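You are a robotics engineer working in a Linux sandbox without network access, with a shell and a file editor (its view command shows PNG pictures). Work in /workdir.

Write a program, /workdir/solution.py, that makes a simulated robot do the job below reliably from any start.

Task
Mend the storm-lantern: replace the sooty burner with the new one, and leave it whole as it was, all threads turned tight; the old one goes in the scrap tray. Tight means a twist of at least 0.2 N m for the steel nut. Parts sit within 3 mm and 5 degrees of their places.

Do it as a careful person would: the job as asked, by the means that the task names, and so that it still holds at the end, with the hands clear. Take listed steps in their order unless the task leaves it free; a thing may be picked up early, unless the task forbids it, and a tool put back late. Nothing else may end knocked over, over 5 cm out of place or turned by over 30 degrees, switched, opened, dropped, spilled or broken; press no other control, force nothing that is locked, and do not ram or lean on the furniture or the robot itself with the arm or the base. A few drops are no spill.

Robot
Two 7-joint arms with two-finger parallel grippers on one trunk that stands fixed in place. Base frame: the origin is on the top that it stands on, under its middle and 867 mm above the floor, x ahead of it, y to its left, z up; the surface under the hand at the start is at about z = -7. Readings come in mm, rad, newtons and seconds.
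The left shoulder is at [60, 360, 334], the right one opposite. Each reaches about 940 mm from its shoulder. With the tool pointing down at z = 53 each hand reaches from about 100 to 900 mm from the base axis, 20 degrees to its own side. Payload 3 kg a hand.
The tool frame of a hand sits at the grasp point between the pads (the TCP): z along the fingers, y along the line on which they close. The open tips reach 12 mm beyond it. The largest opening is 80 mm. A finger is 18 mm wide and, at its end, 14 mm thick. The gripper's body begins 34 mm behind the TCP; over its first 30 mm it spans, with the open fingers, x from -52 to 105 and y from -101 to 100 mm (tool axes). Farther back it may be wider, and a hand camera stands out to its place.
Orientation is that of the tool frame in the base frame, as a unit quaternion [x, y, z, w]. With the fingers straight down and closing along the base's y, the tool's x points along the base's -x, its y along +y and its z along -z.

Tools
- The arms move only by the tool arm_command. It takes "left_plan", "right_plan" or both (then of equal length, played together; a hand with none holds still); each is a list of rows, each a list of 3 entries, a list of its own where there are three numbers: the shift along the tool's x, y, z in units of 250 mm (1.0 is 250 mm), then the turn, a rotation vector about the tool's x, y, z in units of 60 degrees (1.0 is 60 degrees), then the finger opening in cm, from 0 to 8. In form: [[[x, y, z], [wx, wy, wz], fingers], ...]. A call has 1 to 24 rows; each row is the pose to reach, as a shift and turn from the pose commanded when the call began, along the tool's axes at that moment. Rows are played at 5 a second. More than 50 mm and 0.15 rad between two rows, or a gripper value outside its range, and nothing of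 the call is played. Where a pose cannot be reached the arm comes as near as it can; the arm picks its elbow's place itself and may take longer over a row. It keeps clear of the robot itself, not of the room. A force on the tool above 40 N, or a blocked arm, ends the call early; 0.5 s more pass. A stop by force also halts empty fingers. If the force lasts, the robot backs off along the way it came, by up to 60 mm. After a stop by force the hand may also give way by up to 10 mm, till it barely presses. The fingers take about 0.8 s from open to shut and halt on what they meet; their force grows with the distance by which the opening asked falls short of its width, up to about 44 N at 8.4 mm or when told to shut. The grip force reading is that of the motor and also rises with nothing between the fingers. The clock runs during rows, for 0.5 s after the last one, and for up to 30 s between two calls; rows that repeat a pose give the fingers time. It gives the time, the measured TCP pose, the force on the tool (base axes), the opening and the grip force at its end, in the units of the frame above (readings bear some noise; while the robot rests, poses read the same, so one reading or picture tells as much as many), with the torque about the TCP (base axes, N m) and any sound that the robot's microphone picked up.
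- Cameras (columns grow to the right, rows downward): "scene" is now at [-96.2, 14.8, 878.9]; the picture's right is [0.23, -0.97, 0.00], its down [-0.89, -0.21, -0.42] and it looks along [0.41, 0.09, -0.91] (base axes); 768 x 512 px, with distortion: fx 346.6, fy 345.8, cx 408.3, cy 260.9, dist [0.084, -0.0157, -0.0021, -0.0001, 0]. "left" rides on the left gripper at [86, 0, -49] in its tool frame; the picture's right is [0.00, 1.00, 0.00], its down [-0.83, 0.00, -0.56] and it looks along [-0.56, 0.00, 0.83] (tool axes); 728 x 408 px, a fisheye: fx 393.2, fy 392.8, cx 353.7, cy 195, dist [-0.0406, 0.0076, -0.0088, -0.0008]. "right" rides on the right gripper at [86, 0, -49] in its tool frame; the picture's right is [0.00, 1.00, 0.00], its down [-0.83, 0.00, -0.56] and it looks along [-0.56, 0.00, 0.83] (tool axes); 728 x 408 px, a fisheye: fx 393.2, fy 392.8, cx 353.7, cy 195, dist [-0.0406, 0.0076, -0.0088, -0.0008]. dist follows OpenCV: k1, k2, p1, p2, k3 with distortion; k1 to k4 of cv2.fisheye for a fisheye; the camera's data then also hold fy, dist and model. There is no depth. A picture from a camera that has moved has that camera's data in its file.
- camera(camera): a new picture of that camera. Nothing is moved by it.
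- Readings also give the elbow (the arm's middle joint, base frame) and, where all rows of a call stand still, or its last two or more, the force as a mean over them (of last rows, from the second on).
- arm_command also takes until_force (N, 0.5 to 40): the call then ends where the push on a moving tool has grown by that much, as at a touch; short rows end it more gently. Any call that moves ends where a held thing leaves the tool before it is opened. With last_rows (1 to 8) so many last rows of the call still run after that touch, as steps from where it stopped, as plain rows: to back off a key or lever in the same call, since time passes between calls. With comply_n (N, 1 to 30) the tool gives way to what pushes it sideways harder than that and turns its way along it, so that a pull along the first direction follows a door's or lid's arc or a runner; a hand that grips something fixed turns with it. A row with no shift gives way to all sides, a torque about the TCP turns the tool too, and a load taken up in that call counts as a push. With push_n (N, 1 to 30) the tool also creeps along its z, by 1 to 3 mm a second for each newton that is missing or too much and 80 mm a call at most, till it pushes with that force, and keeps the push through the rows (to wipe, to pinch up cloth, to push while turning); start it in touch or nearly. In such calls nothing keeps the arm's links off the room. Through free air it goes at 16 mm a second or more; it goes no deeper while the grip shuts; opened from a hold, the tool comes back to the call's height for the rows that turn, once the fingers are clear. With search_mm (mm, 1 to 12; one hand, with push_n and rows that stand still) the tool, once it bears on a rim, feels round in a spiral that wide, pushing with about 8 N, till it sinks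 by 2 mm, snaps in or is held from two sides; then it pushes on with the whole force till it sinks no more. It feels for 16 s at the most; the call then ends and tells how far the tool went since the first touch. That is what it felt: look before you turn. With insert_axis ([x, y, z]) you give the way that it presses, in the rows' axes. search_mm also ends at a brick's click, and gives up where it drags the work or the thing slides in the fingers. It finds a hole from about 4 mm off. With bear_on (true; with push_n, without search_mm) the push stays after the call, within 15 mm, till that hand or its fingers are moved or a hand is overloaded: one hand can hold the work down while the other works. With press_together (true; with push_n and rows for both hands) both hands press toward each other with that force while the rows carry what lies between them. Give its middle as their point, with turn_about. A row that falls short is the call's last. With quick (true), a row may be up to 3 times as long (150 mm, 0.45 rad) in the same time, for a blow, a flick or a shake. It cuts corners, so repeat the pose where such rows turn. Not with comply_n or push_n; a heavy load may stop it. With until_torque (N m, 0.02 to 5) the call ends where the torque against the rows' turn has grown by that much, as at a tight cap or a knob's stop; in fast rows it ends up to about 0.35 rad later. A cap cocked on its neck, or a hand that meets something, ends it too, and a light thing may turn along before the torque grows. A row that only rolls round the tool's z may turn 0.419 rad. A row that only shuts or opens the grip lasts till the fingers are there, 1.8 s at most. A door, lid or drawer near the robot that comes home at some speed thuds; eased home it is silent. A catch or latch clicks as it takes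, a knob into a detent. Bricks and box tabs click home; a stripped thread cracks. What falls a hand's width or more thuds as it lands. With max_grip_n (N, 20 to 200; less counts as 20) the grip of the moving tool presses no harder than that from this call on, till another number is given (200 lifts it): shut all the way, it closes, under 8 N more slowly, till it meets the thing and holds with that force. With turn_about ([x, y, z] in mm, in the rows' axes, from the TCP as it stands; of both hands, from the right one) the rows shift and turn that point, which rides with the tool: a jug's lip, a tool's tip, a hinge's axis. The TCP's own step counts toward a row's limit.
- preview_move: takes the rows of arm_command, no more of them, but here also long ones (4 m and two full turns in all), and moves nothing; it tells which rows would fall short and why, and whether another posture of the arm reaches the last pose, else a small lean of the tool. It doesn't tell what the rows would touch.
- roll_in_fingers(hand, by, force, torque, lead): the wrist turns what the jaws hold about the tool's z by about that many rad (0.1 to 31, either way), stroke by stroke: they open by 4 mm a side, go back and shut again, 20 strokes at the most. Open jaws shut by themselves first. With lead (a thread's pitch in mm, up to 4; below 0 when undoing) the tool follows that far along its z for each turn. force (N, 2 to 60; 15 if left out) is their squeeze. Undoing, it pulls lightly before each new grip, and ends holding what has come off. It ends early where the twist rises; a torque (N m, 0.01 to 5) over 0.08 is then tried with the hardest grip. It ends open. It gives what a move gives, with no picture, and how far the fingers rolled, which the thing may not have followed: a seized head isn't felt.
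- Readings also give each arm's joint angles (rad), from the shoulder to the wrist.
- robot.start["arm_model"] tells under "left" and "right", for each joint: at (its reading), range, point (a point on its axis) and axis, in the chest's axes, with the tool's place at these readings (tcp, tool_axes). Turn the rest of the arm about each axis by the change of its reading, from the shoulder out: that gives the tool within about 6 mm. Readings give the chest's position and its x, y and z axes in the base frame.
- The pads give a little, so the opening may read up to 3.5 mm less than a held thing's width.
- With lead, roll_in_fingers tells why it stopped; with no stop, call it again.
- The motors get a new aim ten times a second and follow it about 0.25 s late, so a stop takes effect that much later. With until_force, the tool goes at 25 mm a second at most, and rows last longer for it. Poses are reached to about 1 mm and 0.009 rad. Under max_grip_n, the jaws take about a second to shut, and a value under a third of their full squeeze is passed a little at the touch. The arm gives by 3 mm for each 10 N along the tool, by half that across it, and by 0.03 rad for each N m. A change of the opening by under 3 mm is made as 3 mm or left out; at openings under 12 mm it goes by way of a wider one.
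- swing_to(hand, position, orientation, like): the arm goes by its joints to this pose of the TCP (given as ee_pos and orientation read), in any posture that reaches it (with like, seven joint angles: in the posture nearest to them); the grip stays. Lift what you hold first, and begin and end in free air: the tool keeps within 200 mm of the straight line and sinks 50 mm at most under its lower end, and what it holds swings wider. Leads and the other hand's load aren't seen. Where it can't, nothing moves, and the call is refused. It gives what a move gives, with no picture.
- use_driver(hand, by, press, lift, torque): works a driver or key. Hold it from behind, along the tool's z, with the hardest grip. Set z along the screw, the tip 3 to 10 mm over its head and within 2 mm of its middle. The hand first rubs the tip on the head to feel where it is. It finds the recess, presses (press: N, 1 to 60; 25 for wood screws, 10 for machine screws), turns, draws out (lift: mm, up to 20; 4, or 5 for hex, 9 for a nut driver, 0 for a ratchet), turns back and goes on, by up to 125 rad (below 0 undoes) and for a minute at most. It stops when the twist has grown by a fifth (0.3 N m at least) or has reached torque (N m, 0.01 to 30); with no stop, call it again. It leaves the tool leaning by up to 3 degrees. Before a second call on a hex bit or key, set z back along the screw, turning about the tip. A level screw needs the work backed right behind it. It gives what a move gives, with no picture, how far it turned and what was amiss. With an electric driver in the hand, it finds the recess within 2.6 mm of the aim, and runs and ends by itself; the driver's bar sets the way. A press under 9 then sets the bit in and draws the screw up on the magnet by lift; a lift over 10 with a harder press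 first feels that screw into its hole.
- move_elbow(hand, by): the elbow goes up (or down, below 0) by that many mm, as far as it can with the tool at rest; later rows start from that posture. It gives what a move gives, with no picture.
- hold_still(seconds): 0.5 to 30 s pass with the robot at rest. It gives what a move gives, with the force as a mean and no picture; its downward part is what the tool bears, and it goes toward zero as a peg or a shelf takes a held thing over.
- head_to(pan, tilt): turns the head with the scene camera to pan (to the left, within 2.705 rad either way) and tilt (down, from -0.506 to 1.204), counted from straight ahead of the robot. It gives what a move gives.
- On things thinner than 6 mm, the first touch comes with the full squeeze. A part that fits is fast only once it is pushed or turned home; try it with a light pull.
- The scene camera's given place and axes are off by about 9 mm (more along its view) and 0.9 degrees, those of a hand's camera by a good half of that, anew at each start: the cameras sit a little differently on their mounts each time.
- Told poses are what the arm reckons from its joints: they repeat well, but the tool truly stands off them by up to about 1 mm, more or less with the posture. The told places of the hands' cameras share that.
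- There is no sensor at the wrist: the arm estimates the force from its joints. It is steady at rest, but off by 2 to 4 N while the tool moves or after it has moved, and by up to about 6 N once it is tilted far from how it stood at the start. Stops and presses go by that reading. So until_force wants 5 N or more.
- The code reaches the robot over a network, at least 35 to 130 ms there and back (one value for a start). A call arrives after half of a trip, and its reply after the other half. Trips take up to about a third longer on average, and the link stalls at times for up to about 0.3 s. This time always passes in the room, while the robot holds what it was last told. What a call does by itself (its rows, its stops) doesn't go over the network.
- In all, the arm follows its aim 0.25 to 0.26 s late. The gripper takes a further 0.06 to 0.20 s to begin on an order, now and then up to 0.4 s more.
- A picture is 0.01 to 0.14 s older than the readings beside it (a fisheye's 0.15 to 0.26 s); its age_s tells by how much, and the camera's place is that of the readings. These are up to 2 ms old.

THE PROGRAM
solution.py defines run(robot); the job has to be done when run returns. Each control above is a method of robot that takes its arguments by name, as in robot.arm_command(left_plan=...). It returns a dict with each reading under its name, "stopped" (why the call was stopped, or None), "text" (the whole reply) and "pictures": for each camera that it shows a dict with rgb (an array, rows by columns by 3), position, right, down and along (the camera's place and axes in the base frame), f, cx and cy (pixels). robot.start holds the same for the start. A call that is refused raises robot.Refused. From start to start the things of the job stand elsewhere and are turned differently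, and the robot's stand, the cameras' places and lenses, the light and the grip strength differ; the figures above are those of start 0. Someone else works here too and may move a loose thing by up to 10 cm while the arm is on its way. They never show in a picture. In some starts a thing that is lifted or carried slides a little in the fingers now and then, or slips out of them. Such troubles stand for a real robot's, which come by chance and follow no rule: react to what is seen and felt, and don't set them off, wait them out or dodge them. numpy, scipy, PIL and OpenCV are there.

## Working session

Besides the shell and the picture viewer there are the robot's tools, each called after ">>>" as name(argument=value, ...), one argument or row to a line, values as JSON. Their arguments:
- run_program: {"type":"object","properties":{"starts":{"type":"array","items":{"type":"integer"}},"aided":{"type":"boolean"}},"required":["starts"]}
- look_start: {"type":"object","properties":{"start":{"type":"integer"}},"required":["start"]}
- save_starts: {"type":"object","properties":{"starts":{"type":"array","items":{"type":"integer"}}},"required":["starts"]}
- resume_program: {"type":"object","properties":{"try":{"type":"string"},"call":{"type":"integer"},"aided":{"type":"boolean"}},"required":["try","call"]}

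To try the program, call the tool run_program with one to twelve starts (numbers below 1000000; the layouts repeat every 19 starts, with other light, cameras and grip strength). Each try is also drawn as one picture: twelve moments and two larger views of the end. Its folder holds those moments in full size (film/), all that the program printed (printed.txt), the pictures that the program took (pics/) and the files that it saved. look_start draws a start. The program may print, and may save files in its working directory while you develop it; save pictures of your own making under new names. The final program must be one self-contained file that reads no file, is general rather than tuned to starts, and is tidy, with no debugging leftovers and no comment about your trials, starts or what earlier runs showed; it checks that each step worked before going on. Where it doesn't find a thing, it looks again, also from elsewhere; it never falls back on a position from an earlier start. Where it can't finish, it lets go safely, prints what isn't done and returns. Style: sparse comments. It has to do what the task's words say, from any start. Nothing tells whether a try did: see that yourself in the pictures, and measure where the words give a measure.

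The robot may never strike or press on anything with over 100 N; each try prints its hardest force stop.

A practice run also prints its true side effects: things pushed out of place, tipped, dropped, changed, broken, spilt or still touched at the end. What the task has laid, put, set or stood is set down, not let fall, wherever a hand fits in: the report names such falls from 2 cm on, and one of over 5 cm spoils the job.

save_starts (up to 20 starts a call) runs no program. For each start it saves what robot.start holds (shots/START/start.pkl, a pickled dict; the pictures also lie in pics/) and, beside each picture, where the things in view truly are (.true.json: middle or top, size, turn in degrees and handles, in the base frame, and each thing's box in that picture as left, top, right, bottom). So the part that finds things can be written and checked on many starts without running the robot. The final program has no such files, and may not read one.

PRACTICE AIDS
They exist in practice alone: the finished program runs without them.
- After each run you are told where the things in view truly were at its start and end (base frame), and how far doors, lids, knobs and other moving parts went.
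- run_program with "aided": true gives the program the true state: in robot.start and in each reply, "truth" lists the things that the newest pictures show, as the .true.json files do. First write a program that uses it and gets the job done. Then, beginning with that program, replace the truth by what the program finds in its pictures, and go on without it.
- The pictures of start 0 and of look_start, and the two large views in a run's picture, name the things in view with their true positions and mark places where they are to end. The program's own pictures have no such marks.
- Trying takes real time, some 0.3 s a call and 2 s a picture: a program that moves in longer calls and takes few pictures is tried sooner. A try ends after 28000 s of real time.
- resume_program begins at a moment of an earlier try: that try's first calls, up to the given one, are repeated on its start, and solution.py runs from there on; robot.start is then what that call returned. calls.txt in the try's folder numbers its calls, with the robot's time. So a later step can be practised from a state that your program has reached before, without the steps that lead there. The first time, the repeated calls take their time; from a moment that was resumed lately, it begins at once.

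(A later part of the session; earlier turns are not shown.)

>>> run_program(
  starts=[50,51,52,53,54,55,56,60,61,65,66,68],
  aided=true,
)

```text
start 50: the program ran to its end; ended at 709 s after 375 calls; force stops 0; side effects: none; picture: runs/020_start50/film.png
truly, at the start (base frame, mm): red lantern tank middle [237.0, -95.0, 98.0], turned -56.0 degrees; new burner middle [188.0, 38.0, 29.0], turned 54.0 degrees; glass chimney middle [237.0, -95.0, 110.0], turned -56.0 degrees; red lantern hood middle [237.0, -95.0, 178.0], turned -56.0 degrees; steel nut middle [206.0, -49.0, 178.0], turned -56.0 degrees; steel nut middle [267.0, -141.0, 178.0], turned -56.0 degrees; sooty burner middle [237.0, -95.0, 67.0], turned -56.0 degrees; scrap top [289.0, -254.0, 10.0], turned 78.0 degrees; nut cracker lever middle [680.0, -25.0, 203.0], turned to -75.0 degrees (shut -75.0, open 4.0); mug middle [529.0, -517.0, 43.0], turned -60.0 degrees; filter tap middle [677.0, -585.0, 184.0], turned to 0.0 degrees (shut 0.0, open 90.0); soda bottle middle [606.0, -252.0, 97.0], turned -80.0 degrees; pressing cup middle [646.0, 243.0, 198.0], slid to 82.0 (shut 0.0, open 82.0); wiping cloth middle [395.0, -579.0, -1.0], its own corners [[303.0, -511.0, 3.0], [326.0, -666.0, -1.0], [482.0, -645.0, 2.0], [458.0, -489.0, -1.0]], 100% lying open; pecan middle [598.0, -127.0, 7.0], turned 0.0 degrees; soda maker head middle [790.0, -340.0, 323.0], turned to 80.0 degrees (shut 0.0, open 80.0)
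truly, at the end (base frame, mm): red lantern tank middle [235.0, -101.0, 98.0], turned -56.0 degrees; new burner middle [239.0, 200.0, 20.0], turned -173.0 degrees; glass chimney middle [180.0, 20.0, 61.0], turned -78.0 degrees; red lantern hood middle [360.0, -340.0, 27.0], turned -150.0 degrees; steel nut middle [220.0, 140.0, 13.0], turned 43.0 degrees; steel nut middle [339.0, 79.0, 4.0], turned 63.0 degrees; sooty burner middle [235.0, -101.0, 67.0], turned -56.0 degrees; scrap top [288.0, -259.0, 10.0], turned 78.0 degrees; water jug middle [509.0, -707.0, 72.0], turned 70.0 degrees; wind-up lamp switch middle [662.0, -771.0, 129.0], turned to -11.0 degrees (shut -11.0, open 11.0); filter tap middle [677.0, -585.0, 184.0], turned to 0.0 degrees (shut 0.0, open 90.0)
truly, parts that move: nut cracker lever turns from -75 (shut) to 4 (open) degrees: -75 at the start, -75 to -75 on the way, -75 at the end; filter tap turns from 0 (shut) to 90 (open) degrees: 0 at the start, 0 to 0 on the way, 0 at the end; pressing cup slides from 0 (shut) to 82 (open) mm: 82 at the start, 82 to 82 on the way, 82 at the end; soda maker head turns from 0 (shut) to 80 (open) degrees: 80 at the start, 80 to 80 on the way, 80 at the end; wind-up lamp switch turns from -11 (shut) to 11 (open) degrees: -11 at the start, -11 to -11 on the way, -11 at the end

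start 51: the program ran to its end; ended at 1434 s after 879 calls; force stops 0; side effects: none; picture: runs/020_start51/film.png
truly, at the start (base frame, mm): red lantern tank middle [226.0, -2.0, 92.0], turned -88.0 degrees; new burner middle [170.0, 165.0, 22.0], turned 41.0 degrees; glass chimney middle [226.0, -2.0, 103.0], turned -88.0 degrees; red lantern hood middle [226.0, -2.0, 172.0], turned -88.0 degrees; steel nut middle [224.0, 53.0, 172.0], turned -88.0 degrees; steel nut middle [228.0, -57.0, 172.0], turned -88.0 degrees; sooty burner middle [226.0, -2.0, 61.0], turned -88.0 degrees; scrap top [270.0, -245.0, 3.0], turned -88.0 degrees; filter top middle [693.0, -485.0, 340.0], turned -89.0 degrees; filter tap middle [553.0, -487.0, 177.0], turned to 0.0 degrees (shut 0.0, open 90.0); filter crock middle [670.0, -485.0, 210.0], turned -89.0 degrees; nut cracker lever middle [648.0, 65.0, 197.0], turned to -75.0 degrees (shut -75.0, open 4.0); soda maker head middle [704.0, -264.0, 316.0], turned to 80.0 degrees (shut 0.0, open 80.0); gas button middle [759.0, -264.0, 325.0], slid to -0.0 (shut 0.0, open 5.0); pressing cup middle [660.0, 335.0, 192.0], slid to 82.0 (shut 0.0, open 82.0); filter stand middle [700.0, -484.0, 63.0], turned -89.0 degrees
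truly, at the end (base frame, mm): red lantern tank middle [224.0, -2.0, 92.0], turned -89.0 degrees; new burner middle [224.0, -1.0, 61.0], turned 160.0 degrees; glass chimney middle [224.0, -2.0, 103.0], turned 163.0 degrees; red lantern hood middle [224.0, -2.0, 172.0], turned -89.0 degrees; steel nut middle [223.0, 53.0, 172.0], turned 94.0 degrees; steel nut middle [225.0, -57.0, 172.0], turned 3.0 degrees; sooty burner middle [269.0, -248.0, 26.0], turned -82.0 degrees; scrap top [269.0, -247.0, 3.0], turned -88.0 degrees; wind-up lamp switch middle [506.0, -667.0, 123.0], turned to -11.0 degrees (shut -11.0, open 11.0); wind-up lamp middle [506.0, -697.0, 55.0], turned -89.0 degrees; filter tap middle [553.0, -487.0, 177.0], turned to 0.0 degrees (shut 0.0, open 90.0); lamp crank middle [507.0, -804.0, 39.0], turned to -0.0 degrees (shut 0.0, open 360.0); water jug middle [366.0, -579.0, 65.0], turned 61.0 degrees; coffee bean jar middle [461.0, 662.0, 40.0], turned -89.0 degrees; filter top middle [693.0, -485.0, 340.0], turned -89.0 degrees
truly, parts that move: filter tap turns from 0 (shut) to 90 (open) degrees: 0 at the start, 0 to 0 on the way, 0 at the end; nut cracker lever turns from -75 (shut) to 4 (open) degrees: -75 at the start, -75 to -75 on the way, -75 at the end; soda maker head turns from 0 (shut) to 80 (open) degrees: 80 at the start, 80 to 80 on the way, 80 at the end; gas button slides from 0 (shut) to 5 (open) mm: -0 at the start, -0 to -0 on the way, -0 at the end; pressing cup slides from 0 (shut) to 82 (open) mm: 82 at the start, 82 to 82 on the way, 82 at the end; wind-up lamp switch turns from -11 (shut) to 11 (open) degrees: -11 at the start, -11 to -11 on the way, -11 at the end; lamp crank turns from 0 (shut) to 360 (open) degrees: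 -0 at the start, -0 to -0 on the way, -0 at the end

start 52: the program ran to its end; ended at 705 s after 383 calls; force stops 0; side effects: none; picture: runs/020_start52/film.png
truly, at the start (base frame, mm): red lantern tank middle [243.0, -84.0, 101.0], turned -82.0 degrees; new burner middle [266.0, 148.0, 32.0], turned -173.0 degrees; glass chimney middle [243.0, -84.0, 113.0], turned -82.0 degrees; red lantern hood middle [243.0, -84.0, 181.0], turned -82.0 degrees; steel nut middle [235.0, -30.0, 181.0], turned -82.0 degrees; steel nut middle [250.0, -139.0, 181.0], turned -82.0 degrees; sooty burner middle [243.0, -84.0, 70.0], turned -82.0 degrees; scrap top [256.0, -256.0, 13.0], turned -91.0 degrees; nut cracker lever middle [651.0, -53.0, 206.0], turned to -75.0 degrees (shut -75.0, open 4.0); pressing cup middle [643.0, 217.0, 201.0], slid to 82.0 (shut 0.0, open 82.0); tumbler middle [595.0, 83.0, 42.0], turned -85.0 degrees; soda bottle middle [556.0, -272.0, 100.0], turned -85.0 degrees; soda maker head middle [731.0, -377.0, 326.0], turned to 80.0 degrees (shut 0.0, open 80.0); mug middle [454.0, -529.0, 46.0], turned -65.0 degrees; filter tap middle [596.0, -610.0, 187.0], turned to 0.0 degrees (shut 0.0, open 90.0); nut cracker middle [597.0, -58.0, 37.0], turned -85.0 degrees
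truly, at the end (base frame, mm): red lantern tank middle [239.0, -84.0, 101.0], turned -82.0 degrees; new burner middle [266.0, 148.0, 32.0], turned -173.0 degrees; glass chimney middle [381.0, -160.0, 55.0], turned 42.0 degrees; red lantern hood middle [381.0, 80.0, 22.0], turned -150.0 degrees; steel nut middle [299.0, -340.0, 16.0], turned -6.0 degrees; steel nut middle [361.0, -300.0, 7.0], turned 34.0 degrees; sooty burner middle [235.0, -79.0, 74.0], turned -127.0 degrees; scrap top [256.0, -256.0, 13.0], turned -91.0 degrees; wind-up lamp switch middle [562.0, -794.0, 132.0], turned to -11.0 degrees (shut -11.0, open 11.0); filter tap middle [596.0, -610.0, 187.0], turned to 0.0 degrees (shut 0.0, open 90.0); water jug middle [416.0, -716.0, 75.0], turned 65.0 degrees; filter top middle [735.0, -598.0, 350.0], turned -85.0 degrees; wind-up lamp middle [564.0, -824.0, 65.0], turned -85.0 degrees
truly, parts that move: nut cracker lever turns from -75 (shut) to 4 (open) degrees: -75 at the start, -75 to -75 on the way, -75 at the end; pressing cup slides from 0 (shut) to 82 (open) mm: 82 at the start, 82 to 82 on the way, 82 at the end; soda maker head turns from 0 (shut) to 80 (open) degrees: 80 at the start, 80 to 80 on the way, 80 at the end; filter tap turns from 0 (shut) to 90 (open) degrees: 0 at the start, 0 to 0 on the way, 0 at the end; gas button slides from 0 (shut) to 5 (open) mm: -0 at the start, -0 to -0 on the way, -0 at the end; wind-up lamp switch turns from -11 (shut) to 11 (open) degrees: -11 at the start, -11 to -11 on the way, -11 at the end

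start 53: the program ran to its end; ended at 1064 s after 567 calls; force stops 12, the hardest at 174 N; side effects: pl scrap is still touched; picture: runs/020_start53/film.png
truly, at the start (base frame, mm): red lantern tank middle [230.0, 151.0, 94.0], turned -105.0 degrees; new burner middle [366.0, 363.0, 8.0], turned 18.0 degrees; glass chimney middle [230.0, 151.0, 105.0], turned -105.0 degrees; red lantern hood middle [230.0, 151.0, 174.0], turned -105.0 degrees; steel nut middle [244.0, 205.0, 174.0], turned -105.0 degrees; steel nut middle [216.0, 98.0, 174.0], turned -105.0 degrees; sooty burner middle [230.0, 151.0, 63.0], turned -105.0 degrees; scrap top [270.0, -164.0, 5.0], turned -89.0 degrees; nut cracker lever middle [680.0, 139.0, 198.0], turned to -75.0 degrees (shut -75.0, open 4.0); soda maker head middle [716.0, -193.0, 318.0], turned to 80.0 degrees (shut 0.0, open 80.0); pressing cup middle [709.0, 408.0, 193.0], slid to 82.0 (shut 0.0, open 82.0); soda bottle middle [557.0, -65.0, 92.0], turned -93.0 degrees; orange half middle [459.0, 480.0, 23.0], turned -93.0 degrees; orange half middle [522.0, 439.0, 23.0], turned -93.0 degrees; gas button middle [771.0, -195.0, 326.0], slid to -0.0 (shut 0.0, open 5.0); orange half middle [525.0, 514.0, 23.0], turned -93.0 degrees
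truly, at the end (base frame, mm): red lantern tank middle [231.0, 151.0, 94.0], turned -107.0 degrees; new burner middle [181.0, -20.0, 24.0], turned 50.0 degrees; glass chimney middle [359.0, 340.0, 47.0], turned 168.0 degrees; red lantern hood middle [280.0, -21.0, 22.0], turned -60.0 degrees; steel nut middle [358.0, -39.0, -1.0], turned 107.0 degrees; steel nut middle [360.0, -99.0, -1.0], turned 29.0 degrees; sooty burner middle [399.0, 799.0, 433.0], turned -87.0 degrees; scrap top [372.0, 766.0, 426.0], turned 20.0 degrees; scrap tray middle [375.0, 768.0, 433.0], turned 20.0 degrees; wind-up lamp switch middle [494.0, -583.0, 125.0], turned to -11.0 degrees (shut -11.0, open 11.0); lamp crank middle [487.0, -719.0, 41.0], turned to -0.0 degrees (shut 0.0, open 360.0); coffee caddy middle [395.0, 663.0, 34.0], turned -93.0 degrees; coffee bean jar middle [529.0, 747.0, 42.0], turned -93.0 degrees; wind-up lamp middle [492.0, -613.0, 57.0], turned -93.0 degrees
truly, parts that move: nut cracker lever turns from -75 (shut) to 4 (open) degrees: -75 at the start, -75 to -75 on the way, -75 at the end; soda maker head turns from 0 (shut) to 80 (open) degrees: 80 at the start, 80 to 80 on the way, 80 at the end; pressing cup slides from 0 (shut) to 82 (open) mm: 82 at the start, 82 to 82 on the way, 82 at the end; gas button slides from 0 (shut) to 5 (open) mm: -0 at the start, -0 to -0 on the way, -0 at the end; wind-up lamp switch turns from -11 (shut) to 11 (open) degrees: -11 at the start, -11 to -11 on the way, -11 at the end; filter tap turns from 0 (shut) to 90 (open) degrees: 0 at the start, 0 to 0 on the way, 0 at the end; lamp crank turns from 0 (shut) to 360 (open) degrees: -0 at the start, -0 to -0 on the way, -0 at the end; kitchen scale tare button slides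 from 0 (shut) to 2 (open) mm: -0 at the start, -0 to -0 on the way, -0 at the end

start 54: the program ran to its end; ended at 3059 s after 2020 calls; force stops 0; side effects: none; picture: runs/020_start54/film.png
truly, at the start (base frame, mm): red lantern tank middle [293.0, 372.0, 92.0], turned -96.0 degrees; new burner middle [438.0, 532.0, 14.0], turned -75.0 degrees; glass chimney middle [293.0, 372.0, 104.0], turned -96.0 degrees; red lantern hood middle [293.0, 372.0, 172.0], turned -96.0 degrees; steel nut middle [299.0, 427.0, 172.0], turned -96.0 degrees; steel nut middle [287.0, 317.0, 172.0], turned -96.0 degrees; sooty burner middle [293.0, 372.0, 61.0], turned -96.0 degrees; scrap top [302.0, 125.0, 4.0], turned -96.0 degrees; soda maker head middle [699.0, -4.0, 317.0], turned to 80.0 degrees (shut 0.0, open 80.0); gas button middle [753.0, -12.0, 325.0], slid to -0.0 (shut 0.0, open 5.0); filter top middle [651.0, -220.0, 341.0], turned -99.0 degrees; filter tap middle [513.0, -199.0, 178.0], turned to 0.0 degrees (shut 0.0, open 90.0); soda bottle middle [553.0, 139.0, 91.0], turned -99.0 degrees; filter crock middle [629.0, -216.0, 211.0], turned -99.0 degrees; nut cracker lever middle [697.0, 330.0, 197.0], turned to -75.0 degrees (shut -75.0, open 4.0); soda maker middle [691.0, -3.0, 156.0], turned -99.0 degrees
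truly, at the end (base frame, mm): red lantern tank middle [330.0, 355.0, 92.0], turned 166.0 degrees; new burner middle [329.0, 360.0, 66.0], turned -134.0 degrees; glass chimney middle [400.0, 37.0, 46.0], turned 154.0 degrees; red lantern hood middle [420.0, 221.0, 13.0], turned 180.0 degrees; steel nut middle [259.0, 240.0, 7.0], turned 84.0 degrees; steel nut middle [240.0, 200.0, 7.0], turned -13.0 degrees; sooty burner middle [302.0, 121.0, 27.0], turned -43.0 degrees; scrap top [302.0, 121.0, 4.0], turned -96.0 degrees; coffee caddy middle [468.0, 880.0, 33.0], turned -99.0 degrees
truly, parts that move: soda maker head turns from 0 (shut) to 80 (open) degrees: 80 at the start, 80 to 80 on the way, 80 at the end; gas button slides from 0 (shut) to 5 (open) mm: -0 at the start, -0 to -0 on the way, -0 at the end; filter tap turns from 0 (shut) to 90 (open) degrees: 0 at the start, 0 to 0 on the way, 0 at the end; nut cracker lever turns from -75 (shut) to 4 (open) degrees: -75 at the start, -75 to -75 on the way, -75 at the end; wind-up lamp switch turns from -11 (shut) to 11 (open) degrees: -11 at the start, -11 to -11 on the way, -11 at the end; lamp crank turns from 0 (shut) to 360 (open) degrees: -0 at the start, -0 to -0 on the way, -0 at the end; kitchen scale tare button slides from 0 (shut) to 2 (open) mm: -0 at the start, -0 to -0 on the way, -0 at the end; pressing cup slides from 0 (shut) to 82 (open) mm: 82 at the start, 82 to 82 on the way, 82 at the end

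start 55: the program ran to its end; ended at 1311 s after 788 calls; force stops 0; side effects: none; picture: runs/020_start55/film.png
truly, at the start (base frame, mm): red lantern tank middle [250.0, 7.0, 101.0], turned -67.0 degrees; new burner middle [220.0, 317.0, 31.0], turned 8.0 degrees; glass chimney middle [250.0, 7.0, 112.0], turned -67.0 degrees; red lantern hood middle [250.0, 7.0, 181.0], turned -67.0 degrees; steel nut middle [228.0, 58.0, 181.0], turned -67.0 degrees; steel nut middle [271.0, -43.0, 181.0], turned -67.0 degrees; sooty burner middle [250.0, 7.0, 70.0], turned -67.0 degrees; scrap top [323.0, -217.0, 12.0], turned -81.0 degrees; filter tap middle [621.0, -422.0, 186.0], turned to 0.0 degrees (shut 0.0, open 90.0); soda maker head middle [740.0, -180.0, 325.0], turned to 80.0 degrees (shut 0.0, open 80.0); filter top middle [759.0, -400.0, 349.0], turned -81.0 degrees; nut cracker lever middle [639.0, 138.0, 205.0], turned to -75.0 degrees (shut -75.0, open 4.0); filter crock middle [737.0, -404.0, 219.0], turned -81.0 degrees; gas button middle [795.0, -172.0, 333.0], slid to -0.0 (shut 0.0, open 5.0); pressing cup middle [613.0, 407.0, 201.0], slid to 82.0 (shut 0.0, open 82.0); mug middle [474.0, -350.0, 45.0], turned -61.0 degrees
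truly, at the end (base frame, mm): red lantern tank middle [246.0, 5.0, 101.0], turned -71.0 degrees; new burner middle [245.0, 5.0, 70.0], turned -135.0 degrees; glass chimney middle [246.0, 4.0, 112.0], turned -72.0 degrees; red lantern hood middle [247.0, 4.0, 181.0], turned -71.0 degrees; steel nut middle [227.0, 57.0, 181.0], turned -7.0 degrees; steel nut middle [264.0, -47.0, 181.0], turned -128.0 degrees; sooty burner middle [322.0, -218.0, 35.0], turned 153.0 degrees; scrap top [322.0, -216.0, 12.0], turned -81.0 degrees; coffee bean jar middle [370.0, 703.0, 49.0], turned -81.0 degrees; wind-up lamp switch middle [600.0, -607.0, 132.0], turned to -11.0 degrees (shut -11.0, open 11.0); water jug middle [449.0, -539.0, 74.0], turned 69.0 degrees
truly, parts that move: filter tap turns from 0 (shut) to 90 (open) degrees: 0 at the start, 0 to 0 on the way, 0 at the end; soda maker head turns from 0 (shut) to 80 (open) degrees: 80 at the start, 80 to 80 on the way, 80 at the end; nut cracker lever turns from -75 (shut) to 4 (open) degrees: -75 at the start, -75 to -75 on the way, -75 at the end; gas button slides from 0 (shut) to 5 (open) mm: -0 at the start, -0 to -0 on the way, -0 at the end; pressing cup slides from 0 (shut) to 82 (open) mm: 82 at the start, 82 to 82 on the way, 82 at the end; wind-up lamp switch turns from -11 (shut) to 11 (open) degrees: -11 at the start, -11 to -11 on the way, -11 at the end

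start 56: the program ran to its end; ended at 1554 s after 882 calls; force stops 0; side effects: none; picture: runs/020_start56/film.png
truly, at the start (base frame, mm): red lantern tank middle [249.0, 109.0, 95.0], turned -90.0 degrees; new burner middle [279.0, 414.0, 25.0], turned -107.0 degrees; glass chimney middle [249.0, 109.0, 106.0], turned -90.0 degrees; red lantern hood middle [249.0, 109.0, 175.0], turned -90.0 degrees; steel nut middle [249.0, 164.0, 175.0], turned -90.0 degrees; steel nut middle [249.0, 54.0, 175.0], turned -90.0 degrees; sooty burner middle [249.0, 109.0, 64.0], turned -90.0 degrees; scrap top [273.0, -91.0, 6.0], turned -93.0 degrees; soda maker head middle [707.0, -104.0, 319.0], turned to 80.0 degrees (shut 0.0, open 80.0); gas button middle [762.0, -107.0, 328.0], slid to -0.0 (shut 0.0, open 5.0); soda bottle middle [548.0, 24.0, 93.0], turned -93.0 degrees; soda maker middle [699.0, -103.0, 158.0], turned -93.0 degrees; nut cracker lever middle [672.0, 228.0, 200.0], turned to -75.0 degrees (shut -75.0, open 4.0); filter top middle [680.0, -323.0, 343.0], turned -93.0 degrees; filter tap middle [541.0, -316.0, 180.0], turned to 0.0 degrees (shut 0.0, open 90.0); pressing cup middle [702.0, 497.0, 195.0], slid to 82.0 (shut 0.0, open 82.0)
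truly, at the end (base frame, mm): red lantern tank middle [244.0, 115.0, 95.0], turned -97.0 degrees; new burner middle [243.0, 115.0, 64.0], turned -154.0 degrees; glass chimney middle [243.0, 116.0, 106.0], turned -124.0 degrees; red lantern hood middle [244.0, 115.0, 175.0], turned -97.0 degrees; steel nut middle [250.0, 170.0, 175.0], turned -79.0 degrees; steel nut middle [237.0, 61.0, 175.0], turned -73.0 degrees; sooty burner middle [273.0, -90.0, 29.0], turned -137.0 degrees; scrap top [273.0, -90.0, 6.0], turned -93.0 degrees; coffee caddy middle [390.0, 753.0, 36.0], turned -93.0 degrees; wind-up lamp switch middle [482.0, -493.0, 126.0], turned to -11.0 degrees (shut -11.0, open 11.0); lamp crank middle [474.0, -629.0, 42.0], turned to -0.0 degrees (shut 0.0, open 360.0); coffee bean jar middle [525.0, 837.0, 43.0], turned -93.0 degrees
truly, parts that move: soda maker head turns from 0 (shut) to 80 (open) degrees: 80 at the start, 80 to 80 on the way, 80 at the end; gas button slides from 0 (shut) to 5 (open) mm: -0 at the start, -0 to -0 on the way, -0 at the end; nut cracker lever turns from -75 (shut) to 4 (open) degrees: -75 at the start, -75 to -75 on the way, -75 at the end; filter tap turns from 0 (shut) to 90 (open) degrees: 0 at the start, 0 to 0 on the way, 0 at the end; pressing cup slides from 0 (shut) to 82 (open) mm: 82 at the start, 82 to 82 on the way, 82 at the end; wind-up lamp switch turns from -11 (shut) to 11 (open) degrees: -11 at the start, -11 to -11 on the way, -11 at the end; lamp crank turns from 0 (shut) to 360 (open) degrees: -0 at the start, -0 to -0 on the way, -0 at the end

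start 60: the program ran to its end; ended at 1287 s after 783 calls; force stops 0; side effects: none; picture: runs/020_start60/film.png
truly, at the start (base frame, mm): red lantern tank middle [273.0, 106.0, 100.0], turned -105.0 degrees; new burner middle [243.0, 342.0, 30.0], turned -178.0 degrees; glass chimney middle [273.0, 106.0, 111.0], turned -105.0 degrees; red lantern hood middle [273.0, 106.0, 180.0], turned -105.0 degrees; steel nut middle [287.0, 159.0, 180.0], turned -105.0 degrees; steel nut middle [259.0, 53.0, 180.0], turned -105.0 degrees; sooty burner middle [273.0, 106.0, 69.0], turned -105.0 degrees; scrap top [289.0, -154.0, 11.0], turned -94.0 degrees; soda maker head middle [710.0, -203.0, 324.0], turned to 80.0 degrees (shut 0.0, open 80.0); gas button middle [765.0, -205.0, 333.0], slid to -0.0 (shut 0.0, open 5.0); soda maker middle [702.0, -202.0, 163.0], turned -93.0 degrees; nut cracker lever middle [674.0, 129.0, 205.0], turned to -75.0 degrees (shut -75.0, open 4.0); soda bottle middle [551.0, -75.0, 98.0], turned -93.0 degrees; filter top middle [685.0, -422.0, 348.0], turned -93.0 degrees; pressing cup middle [703.0, 398.0, 200.0], slid to 82.0 (shut 0.0, open 82.0); filter crock middle [662.0, -421.0, 218.0], turned -93.0 degrees
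truly, at the end (base frame, mm): red lantern tank middle [272.0, 105.0, 100.0], turned -110.0 degrees; new burner middle [272.0, 104.0, 69.0], turned 101.0 degrees; glass chimney middle [273.0, 105.0, 111.0], turned -113.0 degrees; red lantern hood middle [272.0, 103.0, 180.0], turned -110.0 degrees; steel nut middle [291.0, 156.0, 180.0], turned 88.0 degrees; steel nut middle [253.0, 53.0, 180.0], turned 93.0 degrees; sooty burner middle [291.0, -155.0, 34.0], turned -110.0 degrees; scrap top [290.0, -154.0, 11.0], turned -94.0 degrees; wind-up lamp switch middle [487.0, -593.0, 131.0], turned to -11.0 degrees (shut -11.0, open 11.0); lamp crank middle [481.0, -729.0, 47.0], turned to -0.0 degrees (shut 0.0, open 360.0); coffee caddy middle [389.0, 653.0, 41.0], turned -93.0 degrees; wind-up lamp middle [485.0, -623.0, 63.0], turned -93.0 degrees; coffee bean jar middle [523.0, 737.0, 48.0], turned -93.0 degrees
truly, parts that move: soda maker head turns from 0 (shut) to 80 (open) degrees: 80 at the start, 80 to 80 on the way, 80 at the end; gas button slides from 0 (shut) to 5 (open) mm: -0 at the start, -0 to -0 on the way, -0 at the end; nut cracker lever turns from -75 (shut) to 4 (open) degrees: -75 at the start, -75 to -75 on the way, -75 at the end; pressing cup slides from 0 (shut) to 82 (open) mm: 82 at the start, 82 to 82 on the way, 82 at the end; filter tap turns from 0 (shut) to 90 (open) degrees: 0 at the start, 0 to 0 on the way, 0 at the end; wind-up lamp switch turns from -11 (shut) to 11 (open) degrees: -11 at the start, -11 to -11 on the way, -11 at the end; lamp crank turns from 0 (shut) to 360 (open) degrees: -0 at the start, -0 to -0 on the way, -0 at the end

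start 61: the program ran to its end; ended at 1284 s after 823 calls; force stops 0; side effects: none; picture: runs/020_start61/film.png
truly, at the start (base frame, mm): red lantern tank middle [224.0, 190.0, 99.0], turned -79.0 degrees; new burner middle [189.0, 366.0, 29.0], turned -163.0 degrees; glass chimney middle [224.0, 190.0, 110.0], turned -79.0 degrees; red lantern hood middle [224.0, 190.0, 179.0], turned -79.0 degrees; steel nut middle [213.0, 244.0, 179.0], turned -79.0 degrees; steel nut middle [235.0, 136.0, 179.0], turned -79.0 degrees; sooty burner middle [224.0, 190.0, 68.0], turned -79.0 degrees; scrap top [214.0, 3.0, 10.0], turned -108.0 degrees; pressing cup middle [666.0, 456.0, 199.0], slid to 82.0 (shut 0.0, open 82.0); soda maker head middle [722.0, -142.0, 323.0], turned to 80.0 degrees (shut 0.0, open 80.0); nut cracker lever middle [659.0, 186.0, 203.0], turned to -75.0 degrees (shut -75.0, open 4.0); soda bottle middle [553.0, -28.0, 97.0], turned -88.0 degrees; orange half middle [410.0, 507.0, 28.0], turned -88.0 degrees; orange half middle [477.0, 472.0, 28.0], turned -88.0 degrees; orange half middle [474.0, 547.0, 28.0], turned -88.0 degrees; gas button middle [777.0, -140.0, 331.0], slid to -0.0 (shut 0.0, open 5.0)
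truly, at the end (base frame, mm): red lantern tank middle [224.0, 192.0, 99.0], turned -83.0 degrees; new burner middle [224.0, 192.0, 68.0], turned -18.0 degrees; glass chimney middle [225.0, 192.0, 110.0], turned -87.0 degrees; red lantern hood middle [225.0, 193.0, 179.0], turned -83.0 degrees; steel nut middle [218.0, 247.0, 179.0], turned -16.0 degrees; steel nut middle [231.0, 138.0, 179.0], turned -172.0 degrees; sooty burner middle [214.0, 4.0, 33.0], turned 18.0 degrees; scrap top [214.0, 4.0, 10.0], turned -108.0 degrees; wind-up lamp switch middle [531.0, -549.0, 130.0], turned to -11.0 degrees (shut -11.0, open 11.0); coffee bean jar middle [459.0, 779.0, 47.0], turned -88.0 degrees; coffee caddy middle [333.0, 685.0, 40.0], turned -88.0 degrees; lamp crank middle [535.0, -686.0, 46.0], turned to -0.0 degrees (shut 0.0, open 360.0)
truly, parts that move: pressing cup slides from 0 (shut) to 82 (open) mm: 82 at the start, 82 to 82 on the way, 82 at the end; soda maker head turns from 0 (shut) to 80 (open) degrees: 80 at the start, 80 to 80 on the way, 80 at the end; nut cracker lever turns from -75 (shut) to 4 (open) degrees: -75 at the start, -75 to -75 on the way, -75 at the end; gas button slides from 0 (shut) to 5 (open) mm: -0 at the start, -0 to -0 on the way, -0 at the end; wind-up lamp switch turns from -11 (shut) to 11 (open) degrees: -11 at the start, -11 to -11 on the way, -11 at the end; lamp crank turns from 0 (shut) to 360 (open) degrees: -0 at the start, -0 to -0 on the way, -0 at the end; filter tap turns from 0 (shut) to 90 (open) degrees: 0 at the start, 0 to 0 on the way, 0 at the end

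start 65: the program ran to its end; ended at 1420 s after 850 calls; force stops 0; side effects: none; picture: runs/020_start65/film.png
truly, at the start (base frame, mm): red lantern tank middle [276.0, 38.0, 93.0], turned -91.0 degrees; new burner middle [171.0, 290.0, 23.0], turned 152.0 degrees; glass chimney middle [276.0, 38.0, 104.0], turned -91.0 degrees; red lantern hood middle [276.0, 38.0, 173.0], turned -91.0 degrees; steel nut middle [276.0, 93.0, 173.0], turned -91.0 degrees; steel nut middle [275.0, -17.0, 173.0], turned -91.0 degrees; sooty burner middle [276.0, 38.0, 62.0], turned -91.0 degrees; scrap top [331.0, -131.0, 4.0], turned -83.0 degrees; nut cracker lever middle [645.0, 214.0, 197.0], turned to -75.0 degrees (shut -75.0, open 4.0); soda maker head middle [735.0, -108.0, 317.0], turned to 80.0 degrees (shut 0.0, open 80.0); filter top middle [747.0, -328.0, 341.0], turned -83.0 degrees; filter tap middle [608.0, -345.0, 178.0], turned to 0.0 degrees (shut 0.0, open 90.0); gas button middle [790.0, -101.0, 325.0], slid to -0.0 (shut 0.0, open 5.0); pressing cup middle [628.0, 484.0, 193.0], slid to 82.0 (shut 0.0, open 82.0); filter crock middle [724.0, -331.0, 211.0], turned -83.0 degrees; mug middle [464.0, -268.0, 37.0], turned -63.0 degrees
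truly, at the end (base frame, mm): red lantern tank middle [276.0, 41.0, 93.0], turned -94.0 degrees; new burner middle [276.0, 40.0, 62.0], turned -175.0 degrees; glass chimney middle [277.0, 41.0, 104.0], turned 168.0 degrees; red lantern hood middle [277.0, 41.0, 173.0], turned -94.0 degrees; steel nut middle [280.0, 95.0, 173.0], turned 154.0 degrees; steel nut middle [273.0, -14.0, 173.0], turned -79.0 degrees; sooty burner middle [332.0, -132.0, 27.0], turned -77.0 degrees; scrap top [332.0, -131.0, 4.0], turned -83.0 degrees; coffee bean jar middle [395.0, 788.0, 41.0], turned -83.0 degrees; coffee caddy middle [277.0, 683.0, 33.0], turned -83.0 degrees
truly, parts that move: nut cracker lever turns from -75 (shut) to 4 (open) degrees: -75 at the start, -75 to -75 on the way, -75 at the end; soda maker head turns from 0 (shut) to 80 (open) degrees: 80 at the start, 80 to 80 on the way, 80 at the end; filter tap turns from 0 (shut) to 90 (open) degrees: 0 at the start, 0 to 0 on the way, 0 at the end; gas button slides from 0 (shut) to 5 (open) mm: -0 at the start, -0 to -0 on the way, -0 at the end; pressing cup slides from 0 (shut) to 82 (open) mm: 82 at the start, 82 to 82 on the way, 82 at the end; wind-up lamp switch turns from -11 (shut) to 11 (open) degrees: -11 at the start, -11 to -11 on the way, -11 at the end; lamp crank turns from 0 (shut) to 360 (open) degrees: -0 at the start, -0 to -0 on the way, -0 at the end

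start 66: the program ran to its end; ended at 690 s after 382 calls; force stops 0; side effects: pl sooty was dropped, not set down; picture: runs/020_start66/film.png
truly, at the start (base frame, mm): red lantern tank middle [219.0, -134.0, 95.0], turned -65.0 degrees; new burner middle [150.0, 46.0, 26.0], turned -78.0 degrees; glass chimney middle [219.0, -134.0, 107.0], turned -65.0 degrees; red lantern hood middle [219.0, -134.0, 175.0], turned -65.0 degrees; steel nut middle [196.0, -85.0, 175.0], turned -65.0 degrees; steel nut middle [243.0, -184.0, 175.0], turned -65.0 degrees; sooty burner middle [219.0, -134.0, 64.0], turned -65.0 degrees; scrap top [312.0, -290.0, 7.0], turned -148.0 degrees; nut cracker lever middle [638.0, -39.0, 200.0], turned to -75.0 degrees (shut -75.0, open 4.0); soda bottle middle [579.0, -271.0, 94.0], turned -76.0 degrees; soda maker head middle [768.0, -347.0, 320.0], turned to 80.0 degrees (shut 0.0, open 80.0); nut cracker middle [586.0, -52.0, 31.0], turned -76.0 degrees; pecan middle [563.0, -146.0, 4.0], turned 4.0 degrees; pecan middle [607.0, -135.0, 4.0], turned 4.0 degrees; pressing cup middle [589.0, 226.0, 195.0], slid to 82.0 (shut 0.0, open 82.0); pecan middle [577.0, -199.0, 4.0], turned 4.0 degrees
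truly, at the end (base frame, mm): red lantern tank middle [219.0, -134.0, 95.0], turned -65.0 degrees; new burner middle [150.0, 46.0, 26.0], turned -78.0 degrees; glass chimney middle [360.0, -160.0, 49.0], turned -78.0 degrees; red lantern hood middle [300.0, 60.0, 16.0], turned -151.0 degrees; steel nut middle [341.0, -360.0, 10.0], turned 58.0 degrees; steel nut middle [300.0, -381.0, 10.0], turned -4.0 degrees; sooty burner middle [223.0, -133.0, 67.0], turned -73.0 degrees; scrap top [311.0, -289.0, 7.0], turned -148.0 degrees; water jug middle [510.0, -731.0, 69.0], turned 74.0 degrees; filter tap middle [671.0, -598.0, 181.0], turned to 0.0 degrees (shut 0.0, open 90.0); wind-up lamp switch middle [667.0, -785.0, 126.0], turned to -11.0 degrees (shut -11.0, open 11.0)
truly, parts that move: nut cracker lever turns from -75 (shut) to 4 (open) degrees: -75 at the start, -75 to -75 on the way, -75 at the end; soda maker head turns from 0 (shut) to 80 (open) degrees: 80 at the start, 80 to 80 on the way, 80 at the end; pressing cup slides from 0 (shut) to 82 (open) mm: 82 at the start, 82 to 82 on the way, 82 at the end; filter tap turns from 0 (shut) to 90 (open) degrees: 0 at the start, 0 to 0 on the way, 0 at the end; wind-up lamp switch turns from -11 (shut) to 11 (open) degrees: -11 at the start, -11 to -11 on the way, -11 at the end

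start 68: the program ran to its end; ended at 1267 s after 793 calls; force stops 0; side effects: none; picture: runs/020_start68/film.png
truly, at the start (base frame, mm): red lantern tank middle [260.0, 55.0, 95.0], turned -79.0 degrees; new burner middle [367.0, 315.0, 10.0], turned -12.0 degrees; glass chimney middle [260.0, 55.0, 106.0], turned -79.0 degrees; red lantern hood middle [260.0, 55.0, 175.0], turned -79.0 degrees; steel nut middle [250.0, 109.0, 175.0], turned -79.0 degrees; steel nut middle [271.0, 1.0, 175.0], turned -79.0 degrees; sooty burner middle [260.0, 55.0, 64.0], turned -79.0 degrees; scrap top [309.0, -89.0, 6.0], turned -84.0 degrees; soda maker head middle [738.0, -80.0, 319.0], turned to 80.0 degrees (shut 0.0, open 80.0); gas button middle [792.0, -73.0, 328.0], slid to -0.0 (shut 0.0, open 5.0); filter top middle [753.0, -300.0, 343.0], turned -82.0 degrees; nut cracker lever middle [642.0, 239.0, 200.0], turned to -75.0 degrees (shut -75.0, open 4.0); filter crock middle [731.0, -304.0, 213.0], turned -82.0 degrees; soda maker middle [730.0, -82.0, 158.0], turned -82.0 degrees; pressing cup middle [621.0, 509.0, 195.0], slid to 82.0 (shut 0.0, open 82.0); filter tap middle [615.0, -320.0, 181.0], turned to 0.0 degrees (shut 0.0, open 90.0)
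truly, at the end (base frame, mm): red lantern tank middle [259.0, 54.0, 95.0], turned -80.0 degrees; new burner middle [259.0, 54.0, 64.0], turned 121.0 degrees; glass chimney middle [260.0, 55.0, 106.0], turned 151.0 degrees; red lantern hood middle [259.0, 54.0, 175.0], turned -80.0 degrees; steel nut middle [249.0, 108.0, 175.0], turned -63.0 degrees; steel nut middle [268.0, 0.0, 175.0], turned -53.0 degrees; sooty burner middle [309.0, -90.0, 29.0], turned 21.0 degrees; scrap top [309.0, -88.0, 6.0], turned -83.0 degrees; coffee bean jar middle [382.0, 809.0, 43.0], turned -82.0 degrees; pressing cup middle [621.0, 509.0, 195.0], slid to 82.0 (shut 0.0, open 82.0); coffee caddy middle [266.0, 702.0, 36.0], turned -82.0 degrees
truly, parts that move: soda maker head turns from 0 (shut) to 80 (open) degrees: 80 at the start, 80 to 80 on the way, 80 at the end; gas button slides from 0 (shut) to 5 (open) mm: -0 at the start, -0 to -0 on the way, -0 at the end; nut cracker lever turns from -75 (shut) to 4 (open) degrees: -75 at the start, -75 to -75 on the way, -75 at the end; pressing cup slides from 0 (shut) to 82 (open) mm: 82 at the start, 82 to 82 on the way, 82 at the end; filter tap turns from 0 (shut) to 90 (open) degrees: 0 at the start, 0 to 0 on the way, 0 at the end; wind-up lamp switch turns from -11 (shut) to 11 (open) degrees: -11 at the start, -11 to -11 on the way, -11 at the end
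```

```bash
cd /workdir && wc -l src/*.py && cat src/a_geom.py
```

```text
  252 src/a_geom.py
  342 src/b_vision.py
  227 src/c_arm.py
  666 src/d_job.py
 1487 total
"""Mend the storm-lantern: open it, swap the sooty burner for the new one, close it tight.

Lengths are in mm, angles in degrees, poses are 4 x 4 matrices.
"""
from contextlib import suppress
from functools import partial
from itertools import groupby, product
from operator import itemgetter

import cv2
import numpy as np
from numpy.linalg import inv, norm
from scipy.ndimage import binary_erosion, gaussian_filter1d, maximum_filter1d
from scipy.spatial import ConvexHull
from scipy.spatial.distance import cdist
from scipy.spatial.transform import Rotation

UP = np.array([0., 0., 1.])
FIRST = itemgetter(0)


class Setback(Exception):
    """A step went wrong in a way that another try may put right."""


class Failure(Exception):
    """The job cannot be finished."""


# ---------------------------------------------------------------- geometry

def frame(place=(0, 0, 0), turn=(0, 0, 0)):
    pose = np.eye(4)
    pose[:3, :3] = cv2.Rodrigues(np.radians(np.array(turn, float)))[0]
    pose[:3, 3] = place
    return pose


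def carry(pose, points):
    return np.asarray(points, float) @ pose[:3, :3].T + pose[:3, 3]


def raised(pose, height):
    return frame(UP * height) @ pose


def backed(pose, distance):
    return pose @ frame(-UP * distance)


def turned(pose, angle):
    """The pose turned about the vertical through its own origin."""
    return frame(pose[:3, 3], UP * angle) @ frame(-pose[:3, 3]) @ pose


def hand_pose(place, yaw=0, pitch=0):
    """Fingers down; a positive pitch lifts the camera's side of the hand."""
    return frame(place, UP * yaw) @ frame(turn=(0, 180 + pitch, 0))


def unit(v):
    return v / (norm(v, axis=-1, keepdims=True) + 1e-12)


def bearing(v):
    return np.degrees(np.arctan2(v[1], v[0]))


def wrap(angle, span=360):
    return (angle + span / 2) % span - span / 2


def swing(a, b):
    """The shortest turn that takes direction a to direction b."""
    axis = np.cross(a, b)
    return unit(axis) * bearing((a @ b, norm(axis)))


def rotvec(pose):
    return Rotation.from_matrix(pose[:3, :3]).as_rotvec(degrees=True)


def apart(a, b):
    """Distance and angle between two poses."""
    return norm(a[:3, 3] - b[:3, 3]), norm(rotvec(inv(a) @ b))


# ---------------------------------------------------------------- shapes

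class Solid:
    """A convex piece; its paint names the kind of edge that it shows in a picture."""

    def __init__(self, paint, points, corners=None):
        self.paint, self.points = paint, np.array(points, float)
        corners = self.points if corners is None else corners
        self.middle = self.points.mean(0)
        self.size = norm(self.points - self.middle, axis=1).max()
        opaque = paint not in ('glass', 'bore') and np.ptp(corners, axis=0).min() > 0.01
        self.faces = np.unique(ConvexHull(corners).equations.round(4), axis=0) if opaque else None
        rng = np.random.default_rng(0)
        a, b = rng.choice(corners, (2, int(3 * self.size)))
        self.cloud = np.r_[corners, a + (b - a) * rng.random((len(a), 1))]

    def cut(self, points, eye):
        """Which of the points it hides from the eye, and which it stands behind."""
        hit, front = np.zeros((2, len(points)), bool)
        if self.faces is None:
            return hit, front
        rays = unit(eye - points)
        off = self.middle - points
        near = (off ** 2).sum(1) - (off * rays).sum(1) ** 2 < self.size ** 2
        if near.any():
            slope = rays[near] @ self.faces[:, :3].T
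            t = -(points[near] @ self.faces[:, :3].T + self.faces[:, 3]) / (slope + 1e-12)
            leave = np.where(slope > 0, t, 1e9).min(1)
            hit[near] = np.where(slope < 0, t, -1e9).max(1) < leave - 0.05
            front[near] = leave > 0.4
        return hit & front, hit & ~front


def lathe(paint, *profile, x=0.):
    a = np.radians(np.arange(0, 360, 5))
    rings = np.array([np.c_[x + r * np.cos(a), r * np.sin(a), z + 0 * a] for r, z in profile])
    return Solid(paint, rings.reshape(-1, 3), rings[:, ::3].reshape(-1, 3))


def box(paint, xs, ys, zs):
    return Solid(paint, [(x, y, z) for x in xs for y in ys for z in zs])


def prism(paint, xs, *section):
    return Solid(paint, [(x, y, z) for x in xs for y, z in section])


def burner(paint, wick):
    return [lathe(paint, (16.5, 10), (16.5, 26.65)), lathe(paint, (8.3, 0), (8.3, 10)),
            lathe(paint, (16.9, 26.65), (14.8, 30), (10.9, 35.5), (5.6, 39)), lathe(wick, (4, 39), (4, 46))]


POSTS = (55, -55)
THREAD = 6  # turns of 1 mm that a nut makes on its post
TANK = [lathe('red', (68.8, 0), (70.9, 8), (71.8, 18), (71.3, 28), (63.5, 39.2)), lathe(None, (32, 39.2), (32, 49)),
        lathe('brass', (34.3, 57.8)), lathe('hollow', (31, 57.8)), lathe('dark', (10.5, 49.05)),
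        *[lathe('post', (3, 39.2), (3, 184.5), (2, 185.5), x=x) for x in POSTS],
        *[lathe('steel', (7.5, 154.3), (7.5, 159.3), x=x) for x in POSTS]]
HOOD = [box('red', (-69, 69), (-26.7, 26.7), (8.1, 14)), lathe('red', (32.8, 0), (32.8, 14)),
        lathe('red', (17, 14), (17, 34)), lathe('red', (22.1, 35.9), (16, 38.9), (8, 43)),
        *[lathe('hole', (4.15, 14.05), x=x) for x in POSTS]]
NUT = [lathe('steel', (13.5, 4), (13.5, 15)), lathe('face', (13.5, 15.02)), lathe('dark', (3.1, 15.05)),
       lathe(None, (7, 0), (7, 5))]
CHIMNEY = [lathe('glass', (27.9, 0), (27.9, 110)), lathe('bore', (25.1, 0), (25.1, 110)), lathe('rim', (27.9, 110))]
TRAY = [box('blue', (-49.2, 49.2), (-39.2, 39.2), (0, 21.5))]
BOARD = box(None, (-88, 88), (-310, 310), (-9, 0)).points
FINGER = [box('white', (8.75,), (9.41, 14.49), (-5, 10.08)), box('dark', (-8.75, 8.75), (0.07, 9.41), (-5, 9.93)),
          prism('white', (9.5,), (14.77, -5), (28.08, -25), (18.18, -25), (9.41, -5)),
          box(None, (-8, 8), (9, 13), (-5, 10)), prism(None, (-9, 9), (0, -6), (14, -6), (0, -25), (26, -25))]


class Body:
    """Solids at a pose in the frame of what carries them; without a base, in the room."""

    def __init__(self, solids, pose, base=None, height=0.):
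        self.solids, self.pose, self.base, self.height = solids, pose, base, height

    @property
    def world(self):
        return world_of(self.base) @ self.pose

    @property
    def centre(self):
        return carry(self.world, UP * self.height)

    def attach(self, base):
        self.pose, self.base = inv(world_of(base)) @ self.world, base

    def nudge(self, step):
        pivot = carry(self.pose, UP * self.height)
        self.pose = frame(pivot + step[:3], step[3:]) @ frame(-pivot) @ self.pose


def world_of(base):
    return np.eye(4) if base is None else base.world


class Thing(Body):
    """A thing of the job; a round one can rest at any of the given tilts."""

    def __init__(self, name, solids, height=0., tilts=None):
        super().__init__(solids, None, None, height)
        self.name, self.round, self.tilts, self.lost = name, bool(tilts), tilts or (0,), True
        self.paint, self.cloud = solids[0].paint, np.concatenate([solid.cloud for solid in solids])
        self.radius, self.top = norm(self.cloud[:, :2], axis=1).max(), self.cloud[:, 2].max()

    @property
    def points(self):
        return carry(self.world, self.cloud)

    @property
    def bulk(self):
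        return carry(self.world, self.solids[0].middle)

    @property
    def tilt(self):
        return norm(swing(UP, self.world[:3, 2]))

    def resting(self, tilt, yaw):
        """Its pose on a level top, with its bulk over the origin."""
        pose = frame(turn=UP * yaw) @ frame(turn=(0, tilt, 0))
        pose[:3, 3] = -np.r_[carry(pose, self.solids[0].middle)[:2], carry(pose, self.cloud)[:, 2].min()]
        return pose

    def spread(self, shift, rise):
        """How far a fit may move it while it rests."""
        lying = 25 < self.tilt < 155
        return shift, shift, rise, .01 + 2 * lying, .01 + 2 * lying, 2 * shift if lying or not self.round else .01


class Part(Thing):
    """A part of the lantern. It is gripped at `height` from straight above, else at `waist`;
    it comes to rest at `seat` on its `home` and is free of it `depth` higher."""

    def __init__(self, name, solids, home, seat, depth, height, waist, width, gap, squeeze=30, tilts=None):
        super().__init__(name, solids, height, tilts)
        self.home, self.seat, self.depth, self.waist = home, frame(seat), depth, waist
        self.width, self.gap, self.squeeze = width, gap, squeeze

    @property
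    def goal(self):
        return self.home.world @ self.seat

    @property
    def seated(self):
        off = (self.world - self.goal)[:3, 3]
        return norm(off[:2]) < 4 and -9 < off[2] < 4.5 and self.tilt < 6


class Nut(Part):
    """A nut; its seat is the start of the thread, and `turns` tells how far down that it is."""

    def __init__(self, home, x):
        super().__init__('nut', NUT, home, (x, 0, 165.5 + THREAD), 14, 15.5, 15.5, 26, 36, tilts=(0, 90, 180))
        self.turns = THREAD

    @property
    def sunk(self):
        return np.clip((self.seat - self.pose)[2, 3], 0, THREAD)

    def wind(self, turns):
        self.turns += turns
        self.pose = raised(self.seat, -np.clip(self.turns, 0, THREAD))
```

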